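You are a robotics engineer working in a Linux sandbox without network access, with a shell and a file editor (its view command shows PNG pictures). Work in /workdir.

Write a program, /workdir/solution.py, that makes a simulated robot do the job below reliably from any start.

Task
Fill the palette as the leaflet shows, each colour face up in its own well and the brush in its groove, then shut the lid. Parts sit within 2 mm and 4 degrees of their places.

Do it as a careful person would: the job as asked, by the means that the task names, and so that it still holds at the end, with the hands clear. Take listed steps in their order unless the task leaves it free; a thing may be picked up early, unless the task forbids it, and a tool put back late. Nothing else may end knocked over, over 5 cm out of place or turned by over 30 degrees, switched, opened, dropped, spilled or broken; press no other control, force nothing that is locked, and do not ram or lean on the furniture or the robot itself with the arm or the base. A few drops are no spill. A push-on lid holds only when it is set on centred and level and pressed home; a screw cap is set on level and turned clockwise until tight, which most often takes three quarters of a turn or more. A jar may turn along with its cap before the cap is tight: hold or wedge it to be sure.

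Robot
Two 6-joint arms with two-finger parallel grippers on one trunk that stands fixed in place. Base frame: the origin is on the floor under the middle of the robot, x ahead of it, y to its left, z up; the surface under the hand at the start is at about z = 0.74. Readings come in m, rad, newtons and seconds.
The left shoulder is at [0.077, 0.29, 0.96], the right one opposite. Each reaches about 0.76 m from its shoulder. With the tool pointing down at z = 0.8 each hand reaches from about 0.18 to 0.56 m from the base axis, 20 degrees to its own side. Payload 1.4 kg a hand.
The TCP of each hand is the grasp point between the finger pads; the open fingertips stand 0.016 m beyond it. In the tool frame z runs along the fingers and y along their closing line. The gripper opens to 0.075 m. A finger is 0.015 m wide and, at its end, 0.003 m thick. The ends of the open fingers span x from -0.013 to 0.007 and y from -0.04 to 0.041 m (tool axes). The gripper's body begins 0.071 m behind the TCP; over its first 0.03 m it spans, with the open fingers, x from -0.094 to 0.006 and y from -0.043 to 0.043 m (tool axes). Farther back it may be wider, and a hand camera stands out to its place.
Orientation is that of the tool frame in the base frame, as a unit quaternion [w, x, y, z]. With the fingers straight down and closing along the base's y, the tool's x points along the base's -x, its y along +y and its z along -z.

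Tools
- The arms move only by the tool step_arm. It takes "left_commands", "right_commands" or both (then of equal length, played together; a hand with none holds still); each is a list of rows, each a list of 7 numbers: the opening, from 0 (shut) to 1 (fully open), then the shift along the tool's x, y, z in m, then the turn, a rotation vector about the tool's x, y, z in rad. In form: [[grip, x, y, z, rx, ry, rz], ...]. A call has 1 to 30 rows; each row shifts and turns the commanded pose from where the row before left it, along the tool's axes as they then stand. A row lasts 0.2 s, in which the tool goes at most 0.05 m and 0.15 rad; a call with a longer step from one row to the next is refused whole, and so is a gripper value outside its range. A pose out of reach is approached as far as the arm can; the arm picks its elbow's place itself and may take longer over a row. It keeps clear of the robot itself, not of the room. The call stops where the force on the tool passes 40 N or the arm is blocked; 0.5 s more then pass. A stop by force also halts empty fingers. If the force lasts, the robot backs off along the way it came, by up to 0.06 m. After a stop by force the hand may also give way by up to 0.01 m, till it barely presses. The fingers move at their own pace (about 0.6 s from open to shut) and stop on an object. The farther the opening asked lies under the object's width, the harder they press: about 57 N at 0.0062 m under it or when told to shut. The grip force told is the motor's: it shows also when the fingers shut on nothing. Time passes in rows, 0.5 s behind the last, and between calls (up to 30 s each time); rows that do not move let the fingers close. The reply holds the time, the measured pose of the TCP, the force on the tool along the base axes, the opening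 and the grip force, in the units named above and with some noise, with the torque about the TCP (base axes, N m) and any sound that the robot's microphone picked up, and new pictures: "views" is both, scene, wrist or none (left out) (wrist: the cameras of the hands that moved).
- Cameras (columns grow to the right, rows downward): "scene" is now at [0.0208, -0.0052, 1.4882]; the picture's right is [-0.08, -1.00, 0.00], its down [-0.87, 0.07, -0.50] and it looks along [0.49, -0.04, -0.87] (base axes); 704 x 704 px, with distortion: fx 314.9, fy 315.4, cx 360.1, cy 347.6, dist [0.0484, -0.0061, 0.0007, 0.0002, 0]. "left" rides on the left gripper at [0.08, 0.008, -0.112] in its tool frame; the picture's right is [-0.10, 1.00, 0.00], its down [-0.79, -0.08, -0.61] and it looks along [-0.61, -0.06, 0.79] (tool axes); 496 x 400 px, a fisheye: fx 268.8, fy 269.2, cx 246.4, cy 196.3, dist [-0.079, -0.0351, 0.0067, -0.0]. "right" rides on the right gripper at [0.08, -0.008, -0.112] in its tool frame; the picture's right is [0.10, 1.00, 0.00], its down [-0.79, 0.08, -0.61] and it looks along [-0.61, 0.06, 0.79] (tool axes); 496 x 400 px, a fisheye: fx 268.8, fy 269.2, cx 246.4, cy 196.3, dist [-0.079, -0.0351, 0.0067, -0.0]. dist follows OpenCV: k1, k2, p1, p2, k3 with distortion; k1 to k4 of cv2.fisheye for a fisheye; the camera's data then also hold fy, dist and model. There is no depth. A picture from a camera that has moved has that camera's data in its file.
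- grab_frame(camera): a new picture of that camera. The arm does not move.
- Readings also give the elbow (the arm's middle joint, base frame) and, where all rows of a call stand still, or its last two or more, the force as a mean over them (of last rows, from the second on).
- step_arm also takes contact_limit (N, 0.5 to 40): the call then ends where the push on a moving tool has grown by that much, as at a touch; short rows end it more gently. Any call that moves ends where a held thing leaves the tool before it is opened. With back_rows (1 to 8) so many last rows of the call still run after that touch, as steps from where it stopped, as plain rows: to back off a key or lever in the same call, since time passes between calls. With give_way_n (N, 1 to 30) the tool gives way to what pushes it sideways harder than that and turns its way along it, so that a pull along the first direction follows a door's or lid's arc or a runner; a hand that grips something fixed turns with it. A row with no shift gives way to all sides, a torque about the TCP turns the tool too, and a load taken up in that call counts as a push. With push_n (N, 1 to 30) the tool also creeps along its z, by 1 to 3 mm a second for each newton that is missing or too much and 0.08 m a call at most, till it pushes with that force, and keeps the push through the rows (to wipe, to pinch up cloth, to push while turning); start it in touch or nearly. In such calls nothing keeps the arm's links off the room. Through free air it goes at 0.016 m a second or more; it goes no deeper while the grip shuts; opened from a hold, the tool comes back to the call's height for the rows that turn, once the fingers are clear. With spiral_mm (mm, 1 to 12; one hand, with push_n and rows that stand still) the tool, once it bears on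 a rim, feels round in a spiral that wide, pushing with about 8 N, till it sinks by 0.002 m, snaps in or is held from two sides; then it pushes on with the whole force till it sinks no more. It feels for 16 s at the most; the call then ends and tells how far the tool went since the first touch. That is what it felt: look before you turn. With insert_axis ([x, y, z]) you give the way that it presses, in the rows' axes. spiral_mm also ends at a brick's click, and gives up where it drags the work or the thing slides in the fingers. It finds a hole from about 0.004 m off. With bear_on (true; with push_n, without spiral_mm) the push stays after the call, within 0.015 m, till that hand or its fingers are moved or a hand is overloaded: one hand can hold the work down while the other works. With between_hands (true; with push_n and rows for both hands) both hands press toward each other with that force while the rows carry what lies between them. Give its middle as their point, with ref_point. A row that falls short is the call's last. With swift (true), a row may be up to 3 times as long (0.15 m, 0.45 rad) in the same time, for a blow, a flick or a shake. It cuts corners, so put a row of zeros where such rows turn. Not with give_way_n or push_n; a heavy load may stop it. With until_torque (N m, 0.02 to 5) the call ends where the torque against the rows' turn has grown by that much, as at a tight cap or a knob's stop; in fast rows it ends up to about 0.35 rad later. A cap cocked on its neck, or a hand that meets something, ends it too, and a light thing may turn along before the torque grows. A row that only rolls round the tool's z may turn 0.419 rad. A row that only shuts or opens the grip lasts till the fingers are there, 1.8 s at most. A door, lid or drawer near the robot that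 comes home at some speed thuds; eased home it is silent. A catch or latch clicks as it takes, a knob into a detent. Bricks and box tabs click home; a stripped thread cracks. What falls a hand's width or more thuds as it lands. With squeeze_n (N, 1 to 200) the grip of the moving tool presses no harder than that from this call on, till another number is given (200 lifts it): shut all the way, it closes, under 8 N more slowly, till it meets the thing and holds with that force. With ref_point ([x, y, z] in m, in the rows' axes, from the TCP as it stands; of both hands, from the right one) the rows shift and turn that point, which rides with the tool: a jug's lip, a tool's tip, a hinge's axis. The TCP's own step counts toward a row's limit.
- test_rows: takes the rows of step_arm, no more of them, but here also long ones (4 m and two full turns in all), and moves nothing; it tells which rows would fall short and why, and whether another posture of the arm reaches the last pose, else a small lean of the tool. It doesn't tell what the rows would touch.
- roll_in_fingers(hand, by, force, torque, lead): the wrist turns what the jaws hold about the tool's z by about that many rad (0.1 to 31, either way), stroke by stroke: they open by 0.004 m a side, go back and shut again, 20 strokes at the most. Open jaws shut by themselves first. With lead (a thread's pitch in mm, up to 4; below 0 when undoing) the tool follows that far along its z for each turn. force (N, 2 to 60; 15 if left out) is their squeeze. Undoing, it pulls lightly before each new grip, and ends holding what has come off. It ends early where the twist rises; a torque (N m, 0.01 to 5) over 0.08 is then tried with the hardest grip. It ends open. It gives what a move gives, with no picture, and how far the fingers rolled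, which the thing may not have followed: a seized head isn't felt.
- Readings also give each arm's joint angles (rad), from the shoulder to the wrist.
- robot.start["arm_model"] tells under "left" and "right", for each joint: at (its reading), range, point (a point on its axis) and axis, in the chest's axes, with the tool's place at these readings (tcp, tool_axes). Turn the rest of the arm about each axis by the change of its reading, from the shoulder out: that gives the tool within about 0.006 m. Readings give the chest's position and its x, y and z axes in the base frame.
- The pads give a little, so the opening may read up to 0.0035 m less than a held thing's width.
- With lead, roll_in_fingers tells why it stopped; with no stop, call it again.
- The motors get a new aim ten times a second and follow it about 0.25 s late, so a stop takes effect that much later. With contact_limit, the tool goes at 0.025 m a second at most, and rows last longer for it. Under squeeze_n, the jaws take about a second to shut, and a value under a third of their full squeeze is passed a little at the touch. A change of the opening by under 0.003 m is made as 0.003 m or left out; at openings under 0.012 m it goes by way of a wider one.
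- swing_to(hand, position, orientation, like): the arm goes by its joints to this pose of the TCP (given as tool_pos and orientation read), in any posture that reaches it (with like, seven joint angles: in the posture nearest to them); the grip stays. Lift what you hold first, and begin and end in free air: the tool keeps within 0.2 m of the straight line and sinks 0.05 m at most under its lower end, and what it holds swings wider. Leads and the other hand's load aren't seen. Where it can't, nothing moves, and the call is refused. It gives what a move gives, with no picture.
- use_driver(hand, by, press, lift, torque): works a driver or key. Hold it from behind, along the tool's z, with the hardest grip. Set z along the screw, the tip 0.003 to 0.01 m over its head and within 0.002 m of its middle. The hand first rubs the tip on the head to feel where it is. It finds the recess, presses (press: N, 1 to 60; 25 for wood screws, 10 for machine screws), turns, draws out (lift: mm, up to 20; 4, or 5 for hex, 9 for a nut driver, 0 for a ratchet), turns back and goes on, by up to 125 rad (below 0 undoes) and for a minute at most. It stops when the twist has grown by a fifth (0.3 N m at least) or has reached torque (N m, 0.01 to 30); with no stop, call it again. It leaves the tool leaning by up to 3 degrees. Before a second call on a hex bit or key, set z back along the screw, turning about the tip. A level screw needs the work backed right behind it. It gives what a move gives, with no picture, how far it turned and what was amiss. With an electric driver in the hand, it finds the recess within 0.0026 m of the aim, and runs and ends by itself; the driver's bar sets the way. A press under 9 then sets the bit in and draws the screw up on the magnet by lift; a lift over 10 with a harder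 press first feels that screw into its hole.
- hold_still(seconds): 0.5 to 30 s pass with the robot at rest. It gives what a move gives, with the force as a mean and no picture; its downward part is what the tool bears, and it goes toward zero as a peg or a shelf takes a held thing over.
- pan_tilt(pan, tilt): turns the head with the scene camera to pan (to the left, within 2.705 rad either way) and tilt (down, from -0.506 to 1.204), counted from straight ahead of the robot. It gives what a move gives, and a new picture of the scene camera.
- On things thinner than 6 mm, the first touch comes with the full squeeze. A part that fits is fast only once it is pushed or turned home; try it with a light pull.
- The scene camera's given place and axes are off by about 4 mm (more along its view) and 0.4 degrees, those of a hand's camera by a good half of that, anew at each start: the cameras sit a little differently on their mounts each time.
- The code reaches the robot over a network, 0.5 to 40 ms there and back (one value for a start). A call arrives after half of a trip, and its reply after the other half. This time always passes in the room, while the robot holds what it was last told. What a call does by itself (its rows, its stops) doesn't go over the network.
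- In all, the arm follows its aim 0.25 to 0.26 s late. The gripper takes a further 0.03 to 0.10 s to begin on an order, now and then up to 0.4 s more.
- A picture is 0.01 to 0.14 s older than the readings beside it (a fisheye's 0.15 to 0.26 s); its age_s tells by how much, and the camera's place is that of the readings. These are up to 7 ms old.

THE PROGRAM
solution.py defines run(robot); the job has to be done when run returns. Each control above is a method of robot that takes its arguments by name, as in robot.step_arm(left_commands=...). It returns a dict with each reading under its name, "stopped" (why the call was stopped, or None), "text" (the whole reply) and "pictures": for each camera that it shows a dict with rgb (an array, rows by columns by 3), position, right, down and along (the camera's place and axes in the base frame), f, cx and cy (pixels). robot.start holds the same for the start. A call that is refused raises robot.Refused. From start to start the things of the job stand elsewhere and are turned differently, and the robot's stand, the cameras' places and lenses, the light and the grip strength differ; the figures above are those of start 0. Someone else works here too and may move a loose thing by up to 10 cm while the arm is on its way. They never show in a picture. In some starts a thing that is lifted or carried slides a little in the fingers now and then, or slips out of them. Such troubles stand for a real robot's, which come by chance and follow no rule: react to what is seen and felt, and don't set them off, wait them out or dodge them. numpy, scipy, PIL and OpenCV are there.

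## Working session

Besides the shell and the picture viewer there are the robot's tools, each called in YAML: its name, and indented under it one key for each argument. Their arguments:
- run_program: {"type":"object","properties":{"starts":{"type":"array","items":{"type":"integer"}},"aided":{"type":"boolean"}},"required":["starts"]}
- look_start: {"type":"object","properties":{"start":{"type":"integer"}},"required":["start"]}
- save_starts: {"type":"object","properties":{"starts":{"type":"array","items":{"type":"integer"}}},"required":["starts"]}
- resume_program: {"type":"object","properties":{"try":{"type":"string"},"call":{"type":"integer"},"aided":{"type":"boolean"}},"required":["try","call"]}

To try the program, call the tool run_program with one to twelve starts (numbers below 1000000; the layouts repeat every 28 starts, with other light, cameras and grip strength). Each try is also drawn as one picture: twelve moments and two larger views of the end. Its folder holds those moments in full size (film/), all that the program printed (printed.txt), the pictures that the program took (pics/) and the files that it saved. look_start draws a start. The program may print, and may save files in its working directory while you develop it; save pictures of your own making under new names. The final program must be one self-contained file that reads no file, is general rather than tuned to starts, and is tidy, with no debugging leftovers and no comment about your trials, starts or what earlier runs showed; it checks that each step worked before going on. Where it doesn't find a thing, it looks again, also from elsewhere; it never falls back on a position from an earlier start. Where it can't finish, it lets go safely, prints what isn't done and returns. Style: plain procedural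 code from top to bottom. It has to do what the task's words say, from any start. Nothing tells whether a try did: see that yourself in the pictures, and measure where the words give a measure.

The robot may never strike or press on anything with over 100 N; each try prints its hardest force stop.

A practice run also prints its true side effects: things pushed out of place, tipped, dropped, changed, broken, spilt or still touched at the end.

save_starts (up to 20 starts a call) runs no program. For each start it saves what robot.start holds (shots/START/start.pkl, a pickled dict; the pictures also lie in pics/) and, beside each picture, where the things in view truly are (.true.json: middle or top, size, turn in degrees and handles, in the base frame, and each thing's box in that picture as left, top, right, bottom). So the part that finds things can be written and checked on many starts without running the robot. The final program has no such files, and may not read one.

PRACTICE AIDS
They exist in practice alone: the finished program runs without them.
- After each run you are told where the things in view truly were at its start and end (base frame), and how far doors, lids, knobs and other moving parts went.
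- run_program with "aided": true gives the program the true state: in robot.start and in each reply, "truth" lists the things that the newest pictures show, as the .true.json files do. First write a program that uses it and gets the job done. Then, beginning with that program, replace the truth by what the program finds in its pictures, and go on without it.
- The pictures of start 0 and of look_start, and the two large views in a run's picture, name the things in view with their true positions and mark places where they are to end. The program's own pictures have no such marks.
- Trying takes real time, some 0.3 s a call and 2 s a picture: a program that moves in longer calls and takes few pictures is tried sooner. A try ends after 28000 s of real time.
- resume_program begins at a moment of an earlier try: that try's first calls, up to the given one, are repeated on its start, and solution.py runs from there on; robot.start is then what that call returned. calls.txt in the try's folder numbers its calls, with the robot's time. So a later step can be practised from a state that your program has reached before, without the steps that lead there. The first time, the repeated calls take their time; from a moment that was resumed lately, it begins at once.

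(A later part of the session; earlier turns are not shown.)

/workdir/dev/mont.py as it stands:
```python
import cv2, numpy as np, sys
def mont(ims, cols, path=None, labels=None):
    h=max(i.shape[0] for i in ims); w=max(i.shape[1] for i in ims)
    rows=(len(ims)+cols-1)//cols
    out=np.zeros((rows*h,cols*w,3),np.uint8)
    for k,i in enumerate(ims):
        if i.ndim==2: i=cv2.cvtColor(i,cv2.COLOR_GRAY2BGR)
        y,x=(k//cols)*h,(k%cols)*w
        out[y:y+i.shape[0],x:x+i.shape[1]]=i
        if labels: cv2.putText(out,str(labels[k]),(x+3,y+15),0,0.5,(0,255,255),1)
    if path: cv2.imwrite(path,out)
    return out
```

View /workdir/runs/042_start40/film.png

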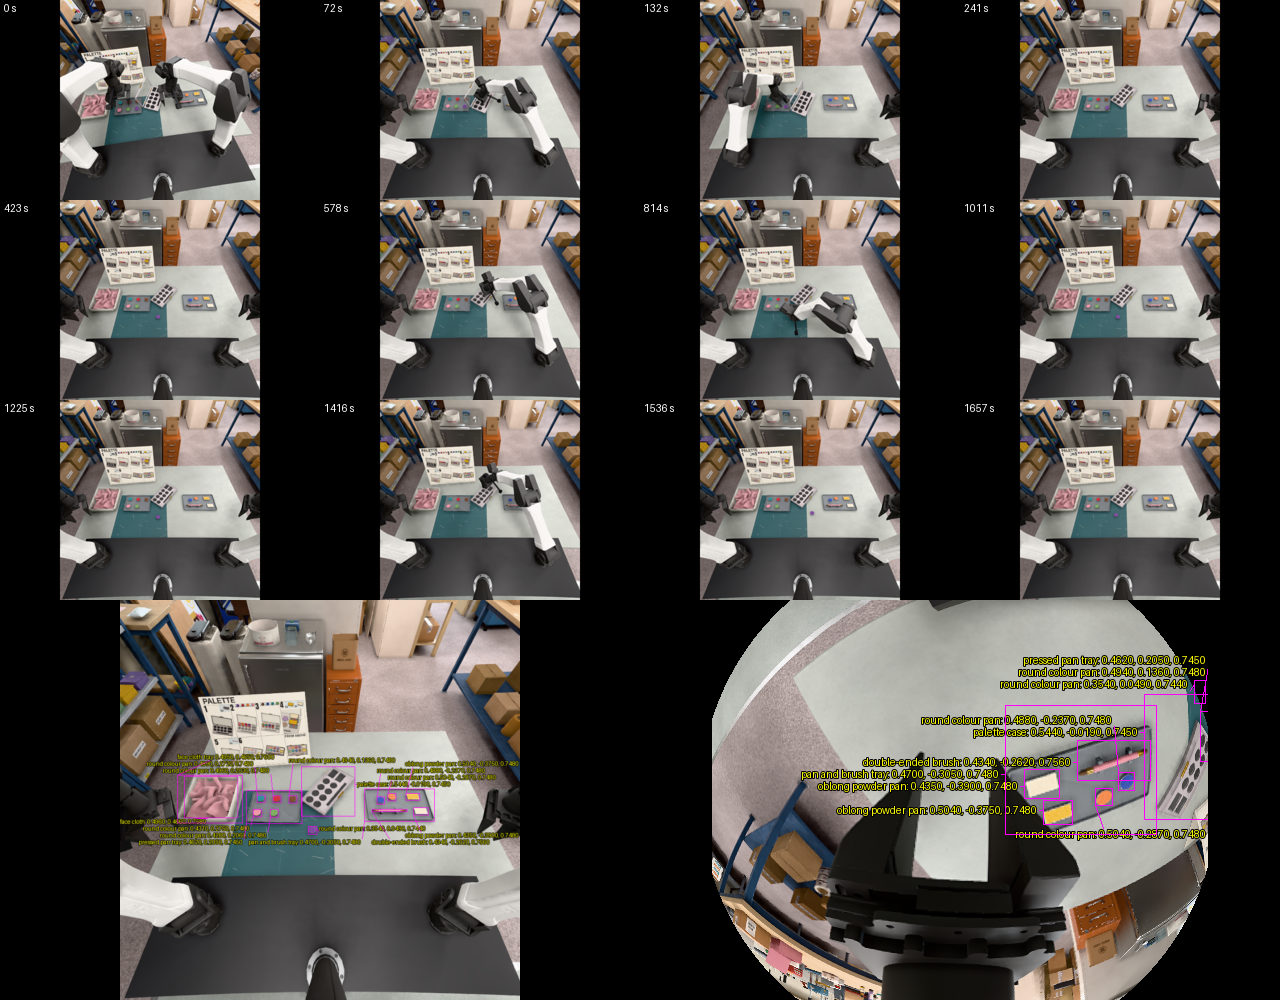

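```bash
cd /workdir; cat src/a_head.py src/e_look.py
```

```text
"""Fill the make-up palette as its leaflet shows, then shut the lid.

The head camera finds the things roughly. Each grasp and each insertion is then
steered by the hand's own camera, by fitting the known outlines of the parts and
of the wells to its picture, because the arm's readings are too far off for it.
"""
from types import SimpleNamespace

import cv2
import numpy as np
from scipy.sparse.csgraph import dijkstra
from scipy.spatial.transform import Rotation

# ---------------------------------------------------------------- the things

TABLE_Z = 0.74
CASE_HALF = np.array([0.116, 0.060])
CASE_HEIGHT = 0.011
HINGE_Y = 0.063
LID_LENGTH = 0.126
LID_THICKNESS = 0.008
LID_OPEN = np.radians(108)

# Half lengths of a part, of its coloured face and of its well. A part's frame lies in
# the middle of its face, that of the brush on its axis, so high over its underside.
# It looks the same at all its turns, and can be taken across at all its grip_turns.
# It is laid down so far aside of its well, and pushed from there.
ROUND = SimpleNamespace(half=(0.016, 0.016), face=(0.0153, 0.0153), well=(0.0164, 0.0164),
                        height=0.0075, seated=0.002, lying=0.0115, bite=0.004, aside=0.004,
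                        turns=np.radians(np.arange(0, 360, 10)), grip_turns=(0,))
OBLONG = SimpleNamespace(half=(0.024, 0.015), face=(0.0233, 0.0143), well=(0.0245, 0.0155),
                         height=0.0075, seated=0.002, lying=0.0115, bite=0.004, aside=0.004,
                         turns=np.radians([0, 180]), grip_turns=(0, np.pi / 2))
BRUSH = SimpleNamespace(half=(0.070, 0.005), face=(0.045, 0.005), well=(0.0714, 0.006),
                        height=0.005, seated=0.0, lying=0.016, bite=0.003, aside=0.007,
                        turns=np.radians([0, 180]), grip_turns=(0,))

# What the leaflet shows, in its order. Places are in the case's frame: on its top face,
# with x toward the oblong wells and y toward the hinge. Colours are relative to the table's.
LEAFLET = {
    "purple": (ROUND, (0.029, 0.036), (0.67, 0.38, 0.85)),
    "red": (ROUND, (-0.011, 0.036), (1.01, 0.26, 0.31)),
    "orange": (ROUND, (-0.051, 0.036), (1.18, 0.76, 0.55)),
    "pink": (ROUND, (-0.091, 0.036), (1.19, 0.77, 0.89)),
    "brown": (ROUND, (0.029, -0.004), (0.64, 0.40, 0.26)),
    "blue": (ROUND, (-0.011, -0.004), (0.32, 0.46, 0.94)),
    "teal": (ROUND, (-0.051, -0.004), (0.24, 0.78, 0.84)),
    "green": (ROUND, (-0.091, -0.004), (0.68, 0.90, 0.53)),
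    "yellow": (OBLONG, (0.083, -0.004), (1.25, 1.03, 0.53)),
    "cream": (OBLONG, (0.083, 0.036), (1.30, 1.22, 1.12)),
    "brush": (BRUSH, (0.0, -0.041), (1.19, 0.77, 0.89)),
}
CASE_COLOUR = (1.10, 1.02, 1.08)
WELL_COLOUR = (0.25, 0.24, 0.25)

# ---------------------------------------------------------------- the hand

FULL_OPENING = 0.075
TIP_FRONT, TIP_BACK, TIP_END = 0.007, -0.0036, 0.0142
TIP = np.array([0.005, 0.0, 0.0162])
WRIST = np.array([-0.0435, 0.0, -0.167])
SHOULDER_OFFSET, UPPER_ARM, FOREARM, WRIST_LINK = 0.02, 0.264, 0.2524, 0.0737
WRIST_BEND_LIMIT, WRIST_TURN_LIMIT = 1.775, 2.059
TRUNK_FRONT, TRUNK_TOP = 0.166, 1.0
POINTING_DOWN = np.diag([-1.0, 1.0, -1.0])
UP = np.array([0.0, 0.0, 1.0])
MOST_LEAN = np.radians(47)
STOP_OVER_COST = 2.0
HARD_COST, HOPELESS_COST = 11.0, 40.0
CASE_PULL = np.array([-0.04, 0.0, 0.0])
WALL_OPENING = 0.022
CARRY_HEIGHT = 0.036
PUSH_HEIGHT = 0.0035
LEVEL, CENTRED = 0.09, 0.0022
OVER_THE_LID = 0.915
LID_BEARINGS = (0.018, 0.028, 0.04)
SQUEEZE = 40
MOST_TRIES = 20
AIM_SCALE = np.array([1, 1, 1, 0.12, 0.15, 0.15])
ALL_YAWS = np.radians(np.arange(0, 180, 7.5))

# How far, in pixels, the rounds of a fit look for edges.
NARROW = (5, 3, 1.5, 1.5)
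WIDE = (12, 8, 5, 3, 1.5, 1.5)


# ---------------------------------------------------------------- geometry

def turn(vector):
    return cv2.Rodrigues(np.asarray(vector, float))[0]


def frame(position=(0, 0, 0), axes=None):
    pose = np.eye(4)
    pose[:3, 3] = position
    if axes is not None:
        pose[:3, :3] = axes
    return pose


def flat_frame(x, y, z, yaw=0.0):
    return frame((x, y, z), turn(UP * yaw))


def inverse(pose):
    return frame(-pose[:3, :3].T @ pose[:3, 3], pose[:3, :3].T)


def carry(pose, points):
    return np.asarray(points) @ pose[:3, :3].T + pose[:3, 3]


def shifted(pose, shift):
    return frame(shift) @ pose


def yaw_of(pose):
    return np.arctan2(pose[1, 0], pose[0, 0])


def tilt_of(pose):
    return np.arccos(np.clip(pose[2, 2], -1, 1))


def wrap(angle, period=2 * np.pi):
    return (angle + period / 2) % period - period / 2


def unit(vectors):
    return vectors / (np.linalg.norm(vectors, axis=-1, keepdims=True) + 1e-12)


def box_points(xs, ys, zs):
    return np.array(np.meshgrid(xs, ys, zs), float).reshape(3, -1).T


def outline(shape, half, spacing=0.003):
    """Points on a circle or rectangle round the origin, and their outward normals."""
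    if shape is ROUND:
        angles = np.linspace(0, 2 * np.pi, int(2 * np.pi * half[0] / spacing), endpoint=False)
        normals = np.c_[np.cos(angles), np.sin(angles), 0 * angles]
        return normals * half[0], normals
    points, normals = [], []
    for axis in (0, 1):
        reach = half[1 - axis] - 0.002
        for sign in (-1, 1):
            for along in np.linspace(-reach, reach, int(2 * reach / spacing) + 2):
                points.append(np.eye(3)[axis] * sign * half[axis] + np.eye(3)[1 - axis] * along)
                normals.append(np.eye(3)[axis] * sign)
    return np.array(points), np.array(normals)


def covers(shape, half, x, y):
    if shape is ROUND:
        return np.hypot(x, y) <= half[0]
    return (abs(x) <= half[0]) & (abs(y) <= half[1])


def seat_of(part):
    """Where the part belongs, in the case's frame."""
    return flat_frame(*part.well, part.shape.seated)


# ---------------------------------------------------------------- looking

def find_case_from_head(job):
    """The case's pose in the head camera's newest picture, or None."""
    searches = [((0.45, 0, TABLE_Z + CASE_HEIGHT), (0.25, 0.4), np.radians(np.arange(0, 360, 5)))]
    if job.case:
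        searches.insert(0, (job.case.pose[:3, 3], (0.012, 0.012), [yaw_of(job.case.pose)]))
    for search in searches:
        score, pose = spot_case(job.scene, job.parts, *search)
        say("head case %.2f" % score) if score < 0.75 else None  #DEV
        if score > (0.55 if search is searches[-1] else job.case_score - 0.1):
            job.case_score = score
            pose = fit_case(job.scene, job.parts, pose, (3, 2, 1.5))[0]
            return flat_frame(*pose[:2, 3], TABLE_Z + CASE_HEIGHT, yaw_of(pose))
    return None


def doubt_of(job, case, part, missed=()):
    """How much a match for the part is doubted at each place.

    Parts that are in must not be taken for it, nor the case's blank corners for the cream pan,
    and a place is doubted more for each close look that has missed the part there.
    """
    decoys = [(*other.well, 0.014) for other in job.parts if other.placed]
    decoys += [(x, -0.041, 0.018) for x in (-0.094, 0.094) if part.name == "cream"]
    places = [(*carry(case.pose, [x, y, 0])[:2], radius, 1.0) for x, y, radius in decoys]
    places += [(*pose[:2, 3], 0.025, 0.1) for pose in missed]
    return lambda x, y: sum(weight * (np.hypot(x - a, y - b) < radius) for a, b, radius, weight in places)


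def well_is_empty(job, part):
    """Whether the head camera's newest picture shows the dark floor of the part's well."""
    line = np.outer(np.linspace(-0.5, 0.5, 9), [part.shape.well[0], 0, 0])
    colours = sample(job.scene.rgb, project(job.scene, carry(job.case.pose @ seat_of(part), line))[None])
    return np.median(colours.max(-1)) < (0.35 + max(part.colour)) / 2


def find_part_from_head(job, part):
    """The part's pose in the head camera's newest picture, or None."""
    level, doubt = TABLE_Z + part.shape.lying, doubt_of(job, job.case, part, part.missed)
    if part.loose and not well_is_empty(job, part):
        seat = job.case.pose @ seat_of(part)
        score, pose = spot_part(job.scene, part, seat[:3, 3], (0.015, 0.015), ALL_YAWS, doubt)
        say("head at well", part.name, "%.2f" % score)  #DEV
        return pose if score > 0.5 else seat
    score, pose = spot_part(job.scene, part, (0.43, 0, level), (0.25, 0.6), ALL_YAWS, doubt)
    if part.pose is not None:
        near_score, near_pose = spot_part(job.scene, part, (*part.pose[:2, 3], level), (0.03, 0.03), ALL_YAWS, doubt)
        if near_score + 0.25 > score:
            score, pose = near_score + 0.1, near_pose
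    say("head", part.name, "%.2f" % score, None if pose is None else pose[:2, 3].round(3))  #DEV
    return pose if score > 0.35 else None


def find_part_from_hands(job, part):
    """The part's pose as the hand cameras show it from several places over the table, or None."""
    best_score, best = 0.45, None
    for hand in job.hands:
        for x, y, yaw, lean in ((0.33, 0.42, 0.3, 0.1), (0.45, 0.38, 0.0, 0.5), (0.47, 0.16, -0.3, 0.5),
                                (0.44, 0.02, -0.6, 0.5), (0.3, 0.1, -0.6, 0.1)):
            lookout = aim_poses([x, y * hand.side, OVER_THE_LID, yaw * hand.side, lean, 0])[0]
            if travel(job, hand, job.case, lookout, grip=FULL_OPENING, look=True):
                see_case(job, hand, search=True)
                below = (max(x, 0.38), y * hand.side, TABLE_Z + part.shape.lying)
                doubt = doubt_of(job, hand.case, part, part.missed)
                score, pose = spot_part(hand.view, part, below, (0.17, 0.17), ALL_YAWS, doubt)
                say("search", hand.name, "%.2f" % score, None if pose is None else pose[:2, 3].round(3))  #DEV
                if score > best_score and track_part(hand, part, pose, loose_slack(part.shape), 0.65) is not None:
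                    best_score, best = score, pose
            else: say("search: not reached", hand.name, x, y)  #DEV
        hand.case = job.case
        park(job, hand)
    return best


def note_case(job, pose):
    """Take it that the case stands at pose, for both hands too."""
    job.case = SimpleNamespace(pose=pose, lid=LID_OPEN)
    for hand in job.hands:
        hand.case = job.case


def note_place(job, part, pose):
    """Take it that the part lies at pose, if that is given; tells whether it is."""
    if pose is None:
        return False
    if part.failed and not close_to(pose, part.pose, 0.02, np.inf):
        part.failed = []
    part.pose = pose
    part.loose = (abs(carry(inverse(job.case.pose), pose[:3, 3])[:2]) < CASE_HALF).all()
    return True


def survey(job, part=None):
    """Park the hands and find the case, and the part if one is named, with the head camera."""
    for hand in job.hands:
        park(job, hand)
    for pan, tilt in ((0.0, 1.0), (0.35, 0.9), (-0.35, 0.9), (0.0, 1.2)):
        job.scene = head_view(job.robot.pan_tilt(pan=pan, tilt=tilt)["pictures"]["scene"])
        dev_scene(job.scene)  #DEV
        pose = find_case_from_head(job)
        if pose is None:
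            continue
        if not job.case or not close_to(pose, job.case.pose, 0.008, 0.06):
            say("case at", pose[:2, 3].round(3), np.degrees(yaw_of(pose)).round())  #DEV
            note_case(job, pose)
        if part is None or note_place(job, part, find_part_from_head(job, part)):
            return True
    return False


def close_to(pose, other, distance, angle, period=2 * np.pi):
    return (np.linalg.norm(pose[:2, 3] - other[:2, 3]) < distance
            and abs(wrap(yaw_of(pose) - yaw_of(other), period)) < angle)


def calibrate(job, hand):
    """Measure the hand camera's white and its true place on the gripper.

    The brightest of several pictures shows the dark fingers against a light ground.
    """
    brightest = 0
    for index, (y, yaw) in enumerate(((0.05, -0.6), (0.25, -0.9), (0.12, 0.1), (0.36, 0.6), (-0.03, -1.1))):
        pose = aim_poses([0.29, y * hand.side, 0.9, yaw * hand.side, 0.05, 0])[0]
        if not travel(job, hand, job.case, pose, grip=FULL_OPENING, look=True):
            continue
        if np.isscalar(brightest):
            hand.white = table_white(hand.view).astype(np.float32)
        view = hand_view(hand, hand.view.picture)
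        view.rgb = brightest = np.maximum(brightest, view.rgb)
        mount, share = fit_mount(view)
        say("mount", hand.name, six(inverse(hand.given_mount) @ mount), "%.2f" % share)  #DEV
        if share > 0.6:
            hand.mount = mount
        if share > 0.8 and index >= 2:
            break
    park(job, hand)


def on_ray(view, seen, point, normal=None):
    """The pose slid along the camera's ray into a plane through point.

    A pan's bearing is seen much better than its distance. Without a normal the distance is kept.
    """
    eye = view.camera[:3, 3]
    ray = seen[:3, 3] - eye
    normal = ray if normal is None else normal
    return frame(eye + ray * ((point - eye) @ normal) / (ray @ normal), seen[:3, :3])


def track_part(hand, part, guess, slack, least=0.55):
    """The part's pose in the hand's newest picture, where it is near guess; else None."""
    fits = [fit_part(hand.view, part, guess, NARROW, slack),
            fit_part(hand.view, part, guess, NARROW, slack, by_colour=False),
            fit_part(hand.view, part, guess, WIDE, slack)]
    dev_pick = np.argmax([share - doubt for (_, share), doubt in zip(fits, (0, 0.15, 0.1))])  #DEV
    pose, share = fits[np.argmax([share - doubt for (_, share), doubt in zip(fits, (0, 0.15, 0.1))])]
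    dev_note("part", pose=pose, name=part.name, share=share)  #DEV
    say("FIT", part.name, dev_pick, np.round([s for _, s in fits], 2)) if share < 0.7 or dev_pick else None  #DEV
    return pose if share > least else None


def see_part(job, hand, part, guess):
    """Search the hand's newest picture for the part; gives its pose, turned like guess, or None."""
    yaws = yaw_of(guess) + np.radians(np.arange(-20, 21, 5))
    score, pose = spot_part(hand.view, part, guess[:3, 3], (0.045, 0.045), yaws, doubt_of(job, hand.case, part))
    say("spot", part.name, "%.2f" % score)  #DEV
    if score < 0.35:
        return None
    if part.shape is ROUND:
        pose = flat_frame(*pose[:3, 3], yaw_of(guess))
    return track_part(hand, part, pose, loose_slack(part.shape))


def see_held(hand):
    """Check that the part is still in the jaws, and see in the newest picture how it sits there."""
    part, grasp, view = hand.held, hand.grasp, hand.view
    if hand.opening < grasp.width - 0.004:
        return False
    grasp.tool = between_jaws(grasp, grasp.tool)
    before = view.tool @ inverse(grasp.tool)
    seen = track_part(hand, part, before, held_slack(part, grasp))
    if seen is not None:
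        hand.dev_range = (np.linalg.norm(seen[:3, 3] - view.camera[:3, 3]) - np.linalg.norm(before[:3, 3] - view.camera[:3, 3])) * 1000  #DEV
        grasp.tool = between_jaws(grasp, inverse(on_ray(view, seen, before[:3, 3])) @ view.tool)
    return seen is not None or part.name == "cream"  # In the gripper's shadow its outline may not show.


def free_of_held(hand):
    """What of the hand's newest picture is hidden neither by the gripper nor by the part that it holds."""
    view, free = hand.view, hand.view.free.copy()
    if hand.held:
        blank_out(free, view, carry(view.tool @ inverse(hand.grasp.tool), body_points(hand.held.shape)), 2)
    return free


def see_case(job, hand, search=False):
    """Bring the hand's idea of the case's pose up to date from its newest picture."""
    view, pose, free = hand.view, hand.case.pose, free_of_held(hand)
    if search:
        yaws = yaw_of(pose) + np.radians(np.arange(-8, 9, 4))
        score, pose = spot_case(view, job.parts, pose[:3, 3], (0.07, 0.07), yaws, free)
        say("spot case %.2f" % score) if score < 0.7 else None  #DEV
        if score < 0.45:
            return False
    pose, share = fit_case(view, job.parts, pose, WIDE if search else NARROW, free)
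    if share < 0.93:
        pose, share = max((pose, share), fit_case(view, job.parts, pose, WIDE, free), key=lambda fit: fit[1])
    dev_note("case", pose=pose, share=share, placed=[p.name for p in job.parts if p.placed])  #DEV
    hand.dev_share = share  #DEV
    found_again = search and close_to(pose, hand.case.pose, 0.006, 0.05)
    if share < (0.55 if found_again else 0.67):
        say("case share %.2f" % share)  #DEV
        return not search and see_case(job, hand, search=True)
    hand.case = SimpleNamespace(pose=pose, lid=hand.case.lid)
    return True


def case_has_moved(job, hand):
    """Whether the hand's newest picture clearly shows the case at a new place, which is then noted."""
    def spot(distance, degrees):
        yaws = yaw_of(job.case.pose) + np.radians(np.arange(-degrees, degrees + 1, 6))
        return spot_case(hand.view, job.parts, job.case.pose[:3, 3], (distance, distance), yaws, free_of_held(hand))

    score, pose = spot(0.13, 30)
    moved = score > max(0.5, spot(0.03, 12)[0] + 0.2)
    say("watch %.2f %.2f" % (score, spot(0.03, 12)[0]), *(["MOVED", pose[:2, 3].round(3), np.degrees(yaw_of(pose)).round()] if moved else []))  #DEV
    if moved:
        note_case(job, pose)
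    return moved


def case_is_near(job, hand):
    """Whether the hand's newest picture shows the case about where the head camera last saw it."""
    if see_case(job, hand, search=True) and close_to(hand.case.pose, job.case.pose, 0.04, 0.2):
        return True
    case_has_moved(job, hand)
    return False


def pose_on_case(hand, part, seen, sunk=True):
    """The pose of a pan that lies on the case: on its face, tipped into a well or, if it may be, sunk in one."""
    case = hand.case.pose

    def at_height(height):
        return on_ray(hand.view, seen, carry(case, height * UP), case[:3, 2])

    low = inverse(case) @ at_height(part.shape.seated)
    if tilt_of(low) < LEVEL:
        in_a_well = min(np.linalg.norm(low[:2, 3] - well) for _, well, _ in LEAFLET.values()) < CENTRED
        return at_height(part.shape.seated if sunk and in_a_well else part.shape.height)
    low_edge = -(outline(part.shape, part.shape.half)[0] @ low[2, :3]).min()
    return at_height(min(part.shape.seated + low_edge, part.shape.height))


def pan_off_seat(hand, part):
    """The pan's pose relative to its seat as the hand's newest picture shows it, or None."""
    seat = hand.case.pose @ seat_of(part)
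    fits = [fit_part(hand.view, part, seat, reaches, loose_slack(part.shape, 0.2))
            for reaches in (NARROW[1:], NARROW, WIDE)]
    seen, share = max(fits, key=lambda fit: fit[1])
    dev_note("part", pose=seen, name=part.name, share=share)  #DEV
    free = inverse(seat) @ seen
    off = inverse(seat) @ on_ray(hand.view, seen, seat[:3, 3], seat[:3, 2])
    say("seated?", part.name, "%.2f" % share, six(free), "pinned", (off[:2, 3] * 1000).round(2), dev_truth(part))  #DEV
    if share < 0.7:
        return None
    if tilt_of(off) < LEVEL and np.hypot(*off[:2, 3]) < CENTRED and free[2, 3] < 0.004:
        return off
    return inverse(seat) @ pose_on_case(hand, part, seen, sunk=False)


def brush_lies_in(view, seat, part):
    """Whether the view shows the handle in its groove, and nothing of the brush against the face round that."""
    def ratios(points, beside):
        """The points' colours over those of their neighbours, where both are in sight."""
        pixels = np.array([project(view, carry(seat, points + shift)) for shift in (0, beside)])
        rgb = sample(view.rgb, pixels)[:, (sample(view.free, pixels) > 0.99).all(0)] + 0.02
        return rgb[0] / rgb[1]

    eye = carry(inverse(seat), view.camera[:3, 3])
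    hidden = BRUSH.face[1] * np.hypot(*eye[1:]) / eye[2]
    ring, outward = outline(BRUSH, (BRUSH.well[0] + 0.003, hidden + 0.001), 0.001)
    darkening = 1 - ratios(ring, 0.007 * outward).min(1)
    handle = ratios(box_points(np.arange(-0.04, 0.041, 0.002), [-0.002], [0]), np.array([0, 0.018, 0]))
    if len(darkening) < len(ring) / 2 or len(handle) < 15:
        return False
    handle_shows = np.median(handle @ colour_signal(part)) > 0.07 or np.median(handle) > 0.55
    return handle_shows and np.convolve(darkening, np.ones(7) / 7).max() < 0.33


def brush_off_seat(job, part):
    """The brush's pose relative to its seat, or None.

    It is seen from the front, where an end that rests on the rim stands out as if turned.
    """
    _, pose, hand = min(((*plan_front_view(hand, part), hand) for hand in job.hands), key=lambda plan: plan[0])
    park(job, *(other for other in job.hands if other is not hand))
    if not (travel(job, hand, hand.case, pose, look=True) and case_is_near(job, hand)):
        return None
    view, seat = hand.view, hand.case.pose @ seat_of(part)
    say("lies in?", brush_lies_in(view, seat, part), dev_truth(part))  #DEV
    if brush_lies_in(view, seat, part):
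        return np.eye(4)

    def back_and_ends(pose):
        back, _, *ends = part_edges(view, part, pose, view.free)
        return [back, *ends]

    seen, share = fit_pose(view, seat, back_and_ends, WIDE, (0.02, 0.02, 1e-5, 1e-4, 1e-4, 0.3))
    dev_note("part", pose=seen, name=part.name, share=share)  #DEV
    say("seated? brush %.2f" % share, six(inverse(seat) @ seen), "eye", (carry(inverse(seat), view.camera[:3, 3]) * 1000).round(), "%.2f" % hand.dev_share, dev_truth(part))  #DEV
    return inverse(seat) @ seen if share > 0.7 else None


def is_seated(part, off):
    if part.shape is BRUSH:
        handle = np.outer([-1, 1], [part.shape.face[0], 0, 0])
        moved = (carry(off, handle) - handle)[:, :2]
        return abs(moved).max() < 0.003 and moved[:, 1].max() < 0.0017
    return tilt_of(off) < LEVEL and np.hypot(*off[:2, 3]) < CENTRED and off[2, 3] < 0.001


def way_to_seat(part, off):
    """Along which way in the case's frame the part is best pushed, and how short it is of its seat."""
    way = unit((off[:3, 2] if tilt_of(off) > LEVEL else -off[:3, 3]) * [1, 1, 0])
    if part.shape is not ROUND:
        axis = 0 if part.shape is BRUSH else abs(way).argmax()
        way = np.eye(3)[axis] * np.copysign(1, way[axis])
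    return way, max(-off[:3, 3] @ way, ROUND.aside)


def check_seat(job, hand, part):
    """See whether a part that lies on the case sits in its well; gives its pose relative to its seat, or None.

    A pan is judged by the hand's newest picture.
    """
    if part.shape is BRUSH:
        off = brush_off_seat(job, part)
    else:
        off = pan_off_seat(hand, part) if see_case(job, hand) else None
    if off is not None and is_seated(part, off):
        part.placed, part.loose = True, False
    return off
```

```bash
cd /workdir; python dev/pm.py 042_start40 "[1,2,3,4,5,6,7,8,9]" 3; cat dev/pm.py; ls runs/042_start40 | head -20
```

```text
import sys,glob,cv2
sys.path.insert(0,'/workdir/dev')
from mont import mont
def pic(run,n):
    f=glob.glob(f'/workdir/runs/{run}/pics/{n:03d}_*.png')[0]; return cv2.imread(f)
if __name__=='__main__':
    run=sys.argv[1]; ns=eval(sys.argv[2]); cols=int(sys.argv[3]); crop=eval(sys.argv[4]) if len(sys.argv)>4 else None; z=float(sys.argv[5]) if len(sys.argv)>5 else 1
    ims=[pic(run,n) for n in ns]
    if crop: ims=[i[crop[1]:crop[3],crop[0]:crop[2]] for i in ims]
    if z!=1: ims=[cv2.resize(i,None,fx=z,fy=z,interpolation=cv2.INTER_CUBIC) for i in ims]
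    mont(ims,cols,'/workdir/view/a.png',list(ns))
calls.txt
dev.txt
film
film.png
log.pkl
pics
printed.txt
solution.pyTraceback (most recent call last):
  File "/workdir/dev/pm.py", line 8, in <module>
    ims=[pic(run,n) for n in ns]
         ~~~^^^^^^^
  File "/workdir/dev/pm.py", line 5, in pic
    f=glob.glob(f'/workdir/runs/{run}/pics/{n:03d}_*.png')[0]; return cv2.imread(f)
      ~~~~~~~~~~~~~~~~~~~~~~~~~~~~~~~~~~~~~~~~~~~~~~~~~~~~^^^
IndexError: list index out of range
```

View /workdir/view/a.png

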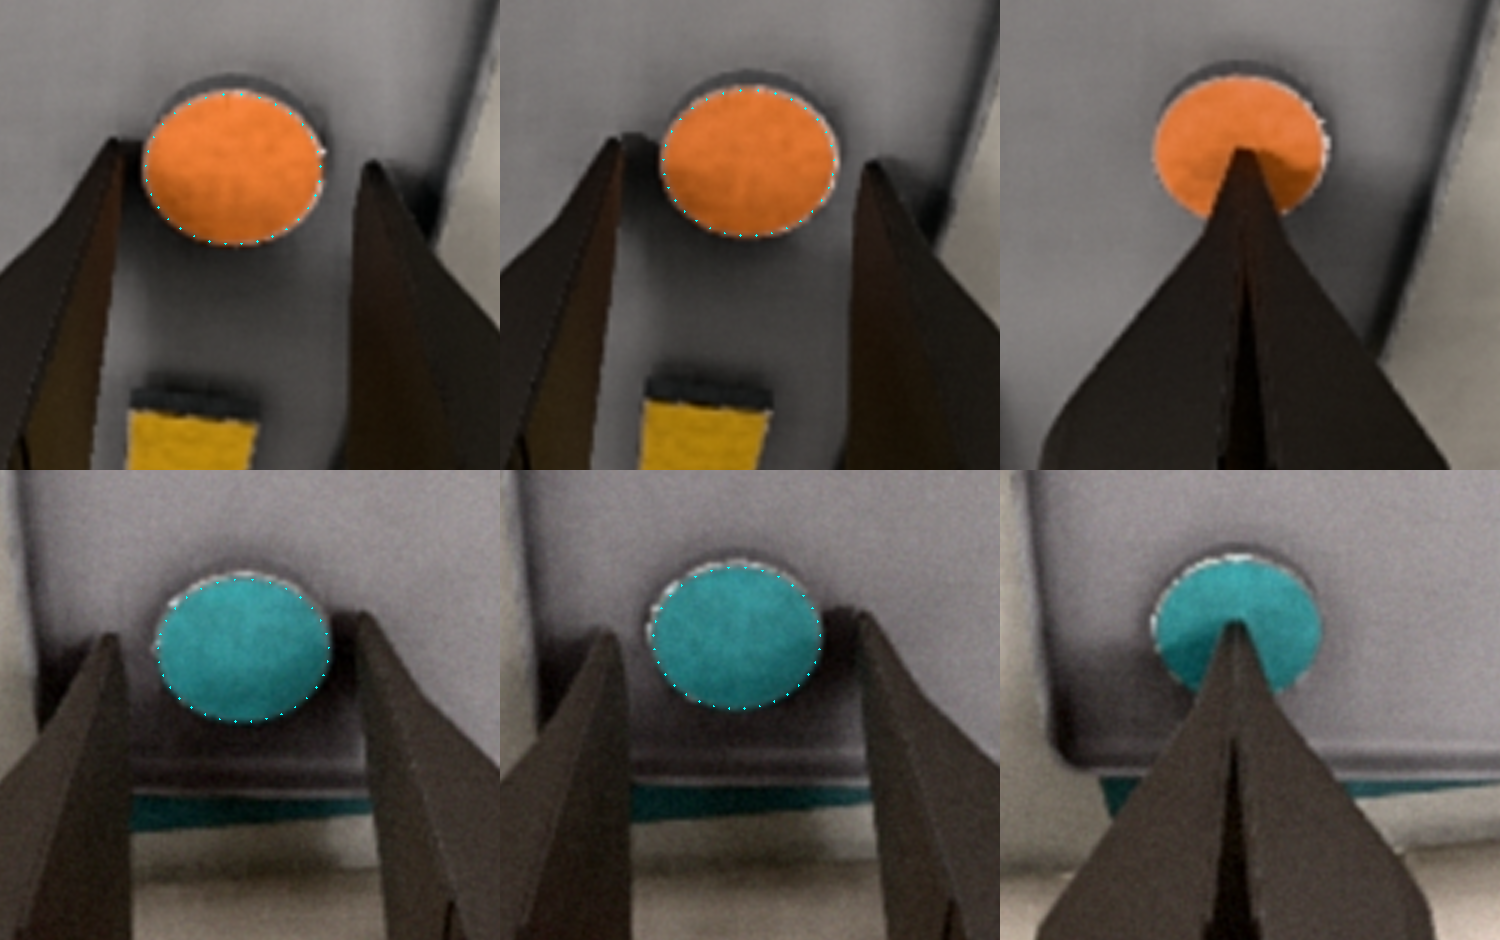

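```bash
cd /workdir; ls runs/042_start40/pics | head -20; ls runs/042_start40/pics | wc -l; cat dev/show.py; cat src/z_dev.py
```

```text
000_left.json
000_left.png
000_right.json
000_right.png
000_scene.json
000_scene.png
006_scene.json
006_scene.png
007_left.json
007_left.png
009_left.json
009_left.png
010_left.json
010_left.png
012_left.json
012_left.png
013_left.json
013_left.png
017_right.json
017_right.png
612
import pickle,json,time,sys,glob
sys.path.insert(0,'/workdir/dev')
from mont import mont
exec('\n'.join(open(f).read() for f in sorted(glob.glob('/workdir/src/*.py'))))
np.set_printoptions(suppress=True,linewidth=200)
def parts_(): return {n:SimpleNamespace(name=n,shape=v[0],well=v[1],colour=v[2],placed=False,loose=False,pose=None,failed=[],missed=[],set_downs=0) for n,v in LEAFLET.items()}
def load(run):
    L=pickle.load(open(glob.glob(f'/workdir/runs/{run}*/log.pkl')[0],'rb')); return L
def getview(L,n):
    e=[e for e in L if e['kind']=='view' and e['n']==n][0]; p=dict(e['picture']); p['rgb']=cv2.imdecode(p['rgb'],1)
    if e['hand']=='scene': return head_view(p)
    return hand_view(SimpleNamespace(mount=e['mount'],reading=e['reading'] if 'reading' in e else given_camera(p)@inverse(e['given_mount']),opening=e['op'],white=e['white']),p)
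def draw(L,n,zoom=2,crop=None,over=True):
    v=getview(L,n); im=cv2.resize(v.picture['rgb'][...,::-1],None,fx=zoom,fy=zoom,interpolation=cv2.INTER_CUBIC); P=parts_()
    def dots(pts,c):
        for u in project(v,pts):
            if np.abs(u).max()<3000: cv2.circle(im,tuple(np.round(((u+.5)*zoom-.5)*8).astype(int)),6,c,-1,shift=3)
    if over:
      for e in L:
        if e.get('n')==n and e['kind']=='case':
            for p in P.values(): dots(carry(e['pose'],outline(p.shape,p.shape.well)[0]+[*p.well,0]),(0,255,0))
            dots(carry(e['pose'],outline(OBLONG,CASE_HALF,.005)[0]),(0,255,0))
        if e.get('n')==n and e['kind']=='part':
            s=P[e['name']].shape; dots(carry(e['pose'],outline(s,s.face)[0]),(255,255,0))
    if crop:
        c=project(v,carry(v.tool,[TIP]))[0]; x,y=int((c[0]-crop[0])*zoom),int((c[1]-crop[1])*zoom); im=im[max(y,0):y+2*crop[1]*zoom,max(x,0):x+2*crop[0]*zoom]
    return im
if __name__=='__main__':
    L=load(sys.argv[1]); ns=eval(sys.argv[2]); z=int(sys.argv[3]) if len(sys.argv)>3 else 1; crop=eval(sys.argv[4]) if len(sys.argv)>4 else None
    ims=[draw(L,n,z,crop,len(sys.argv)<6) for n in ns]
    mont(ims,min(len(ims),max(1,2000//ims[0].shape[1])),'/workdir/view/a.png',list(ns))
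import pickle, time, os  #DEV
DEVLOG = []  #DEV
def dev_call(hand, reply, options):  #DEV
    DEVLOG.append(dict(kind="call", hand=hand.name, t=reply["time_s"], cmd=hand.command, read=hand.reading, F=hand.force, op=hand.opening, stopped=reply["stopped"], options=options, text=reply["text"], truth=reply.get("truth")))  #DEV
    if reply["stopped"] or "heard" in reply["text"] or "sound" in reply["text"]: say("   !", reply["time_s"], hand.name, reply["stopped"], [l for l in reply["text"].split("\n") if "sound" in l or "heard" in l])  #DEV
DEVN = [0]  #DEV
def dev_view(hand):  #DEV
    DEVN[0] += 1  #DEV
    p = dict(hand.view.picture); p["rgb"] = cv2.imencode(".png", p["rgb"])[1]  #DEV
    DEVLOG.append(dict(kind="view", n=DEVN[0], hand=hand.name, picture=p, op=hand.opening, mount=hand.mount, given_mount=hand.given_mount, reading=hand.reading, white=hand.white))  #DEV
def dev_note(kind, **k):  #DEV
    DEVLOG.append(dict(kind=kind, n=DEVN[0], **k))  #DEV
def dev_save():  #DEV
    pickle.dump(DEVLOG, open("log.pkl", "wb"))  #DEV
def six(pose):  #DEV
    return "[%.2f %.2f %.2f | %.1f %.1f %.1f]" % (*pose[:3, 3] * 1000, *np.degrees(Rotation.from_matrix(pose[:3, :3]).as_rotvec()))  #DEV
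def say(*a):  #DEV
    with open("dev.txt", "a") as f: print("#%d" % DEVN[0], *a, file=f)  #DEV
SETTLE = []  #DEV
def dev_scene(view):  #DEV
    DEVN[0] += 1  #DEV
    p = dict(view.picture); p["rgb"] = cv2.imencode(".png", p["rgb"])[1]  #DEV
    DEVLOG.append(dict(kind="view", n=DEVN[0], hand="scene", picture=p))  #DEV
def dev_truth(part):  #DEV
    t = [e["truth"] for e in DEVLOG if e["kind"] == "call"][-1]  #DEV
    if not t: return ""  #DEV
    t = t["things"] if isinstance(t, dict) else t  #DEV
    c = [x for x in t if x["name"] == "palette case"]  #DEV
    if not c: return "?"  #DEV
    C = flat_frame(*c[0]["centre"][:2], 0.751, np.radians(c[0]["yaw"]))  #DEV
    o = [(carry(inverse(C @ flat_frame(*part.well, 0)), x["centre"]) * 1000, x.get("tilt")) for x in t if x["name"].endswith((" pan", "d brush"))]  #DEV
    d, tilt = min(o, key=lambda x: np.linalg.norm(x[0]))  #DEV
    return "TRUTH %s tilt %s" % (d.round(0), tilt)  #DEV
_run = run  #DEV
def run(robot):  #DEV
    try: _run(robot)  #DEV
    finally: dev_save()  #DEV
```

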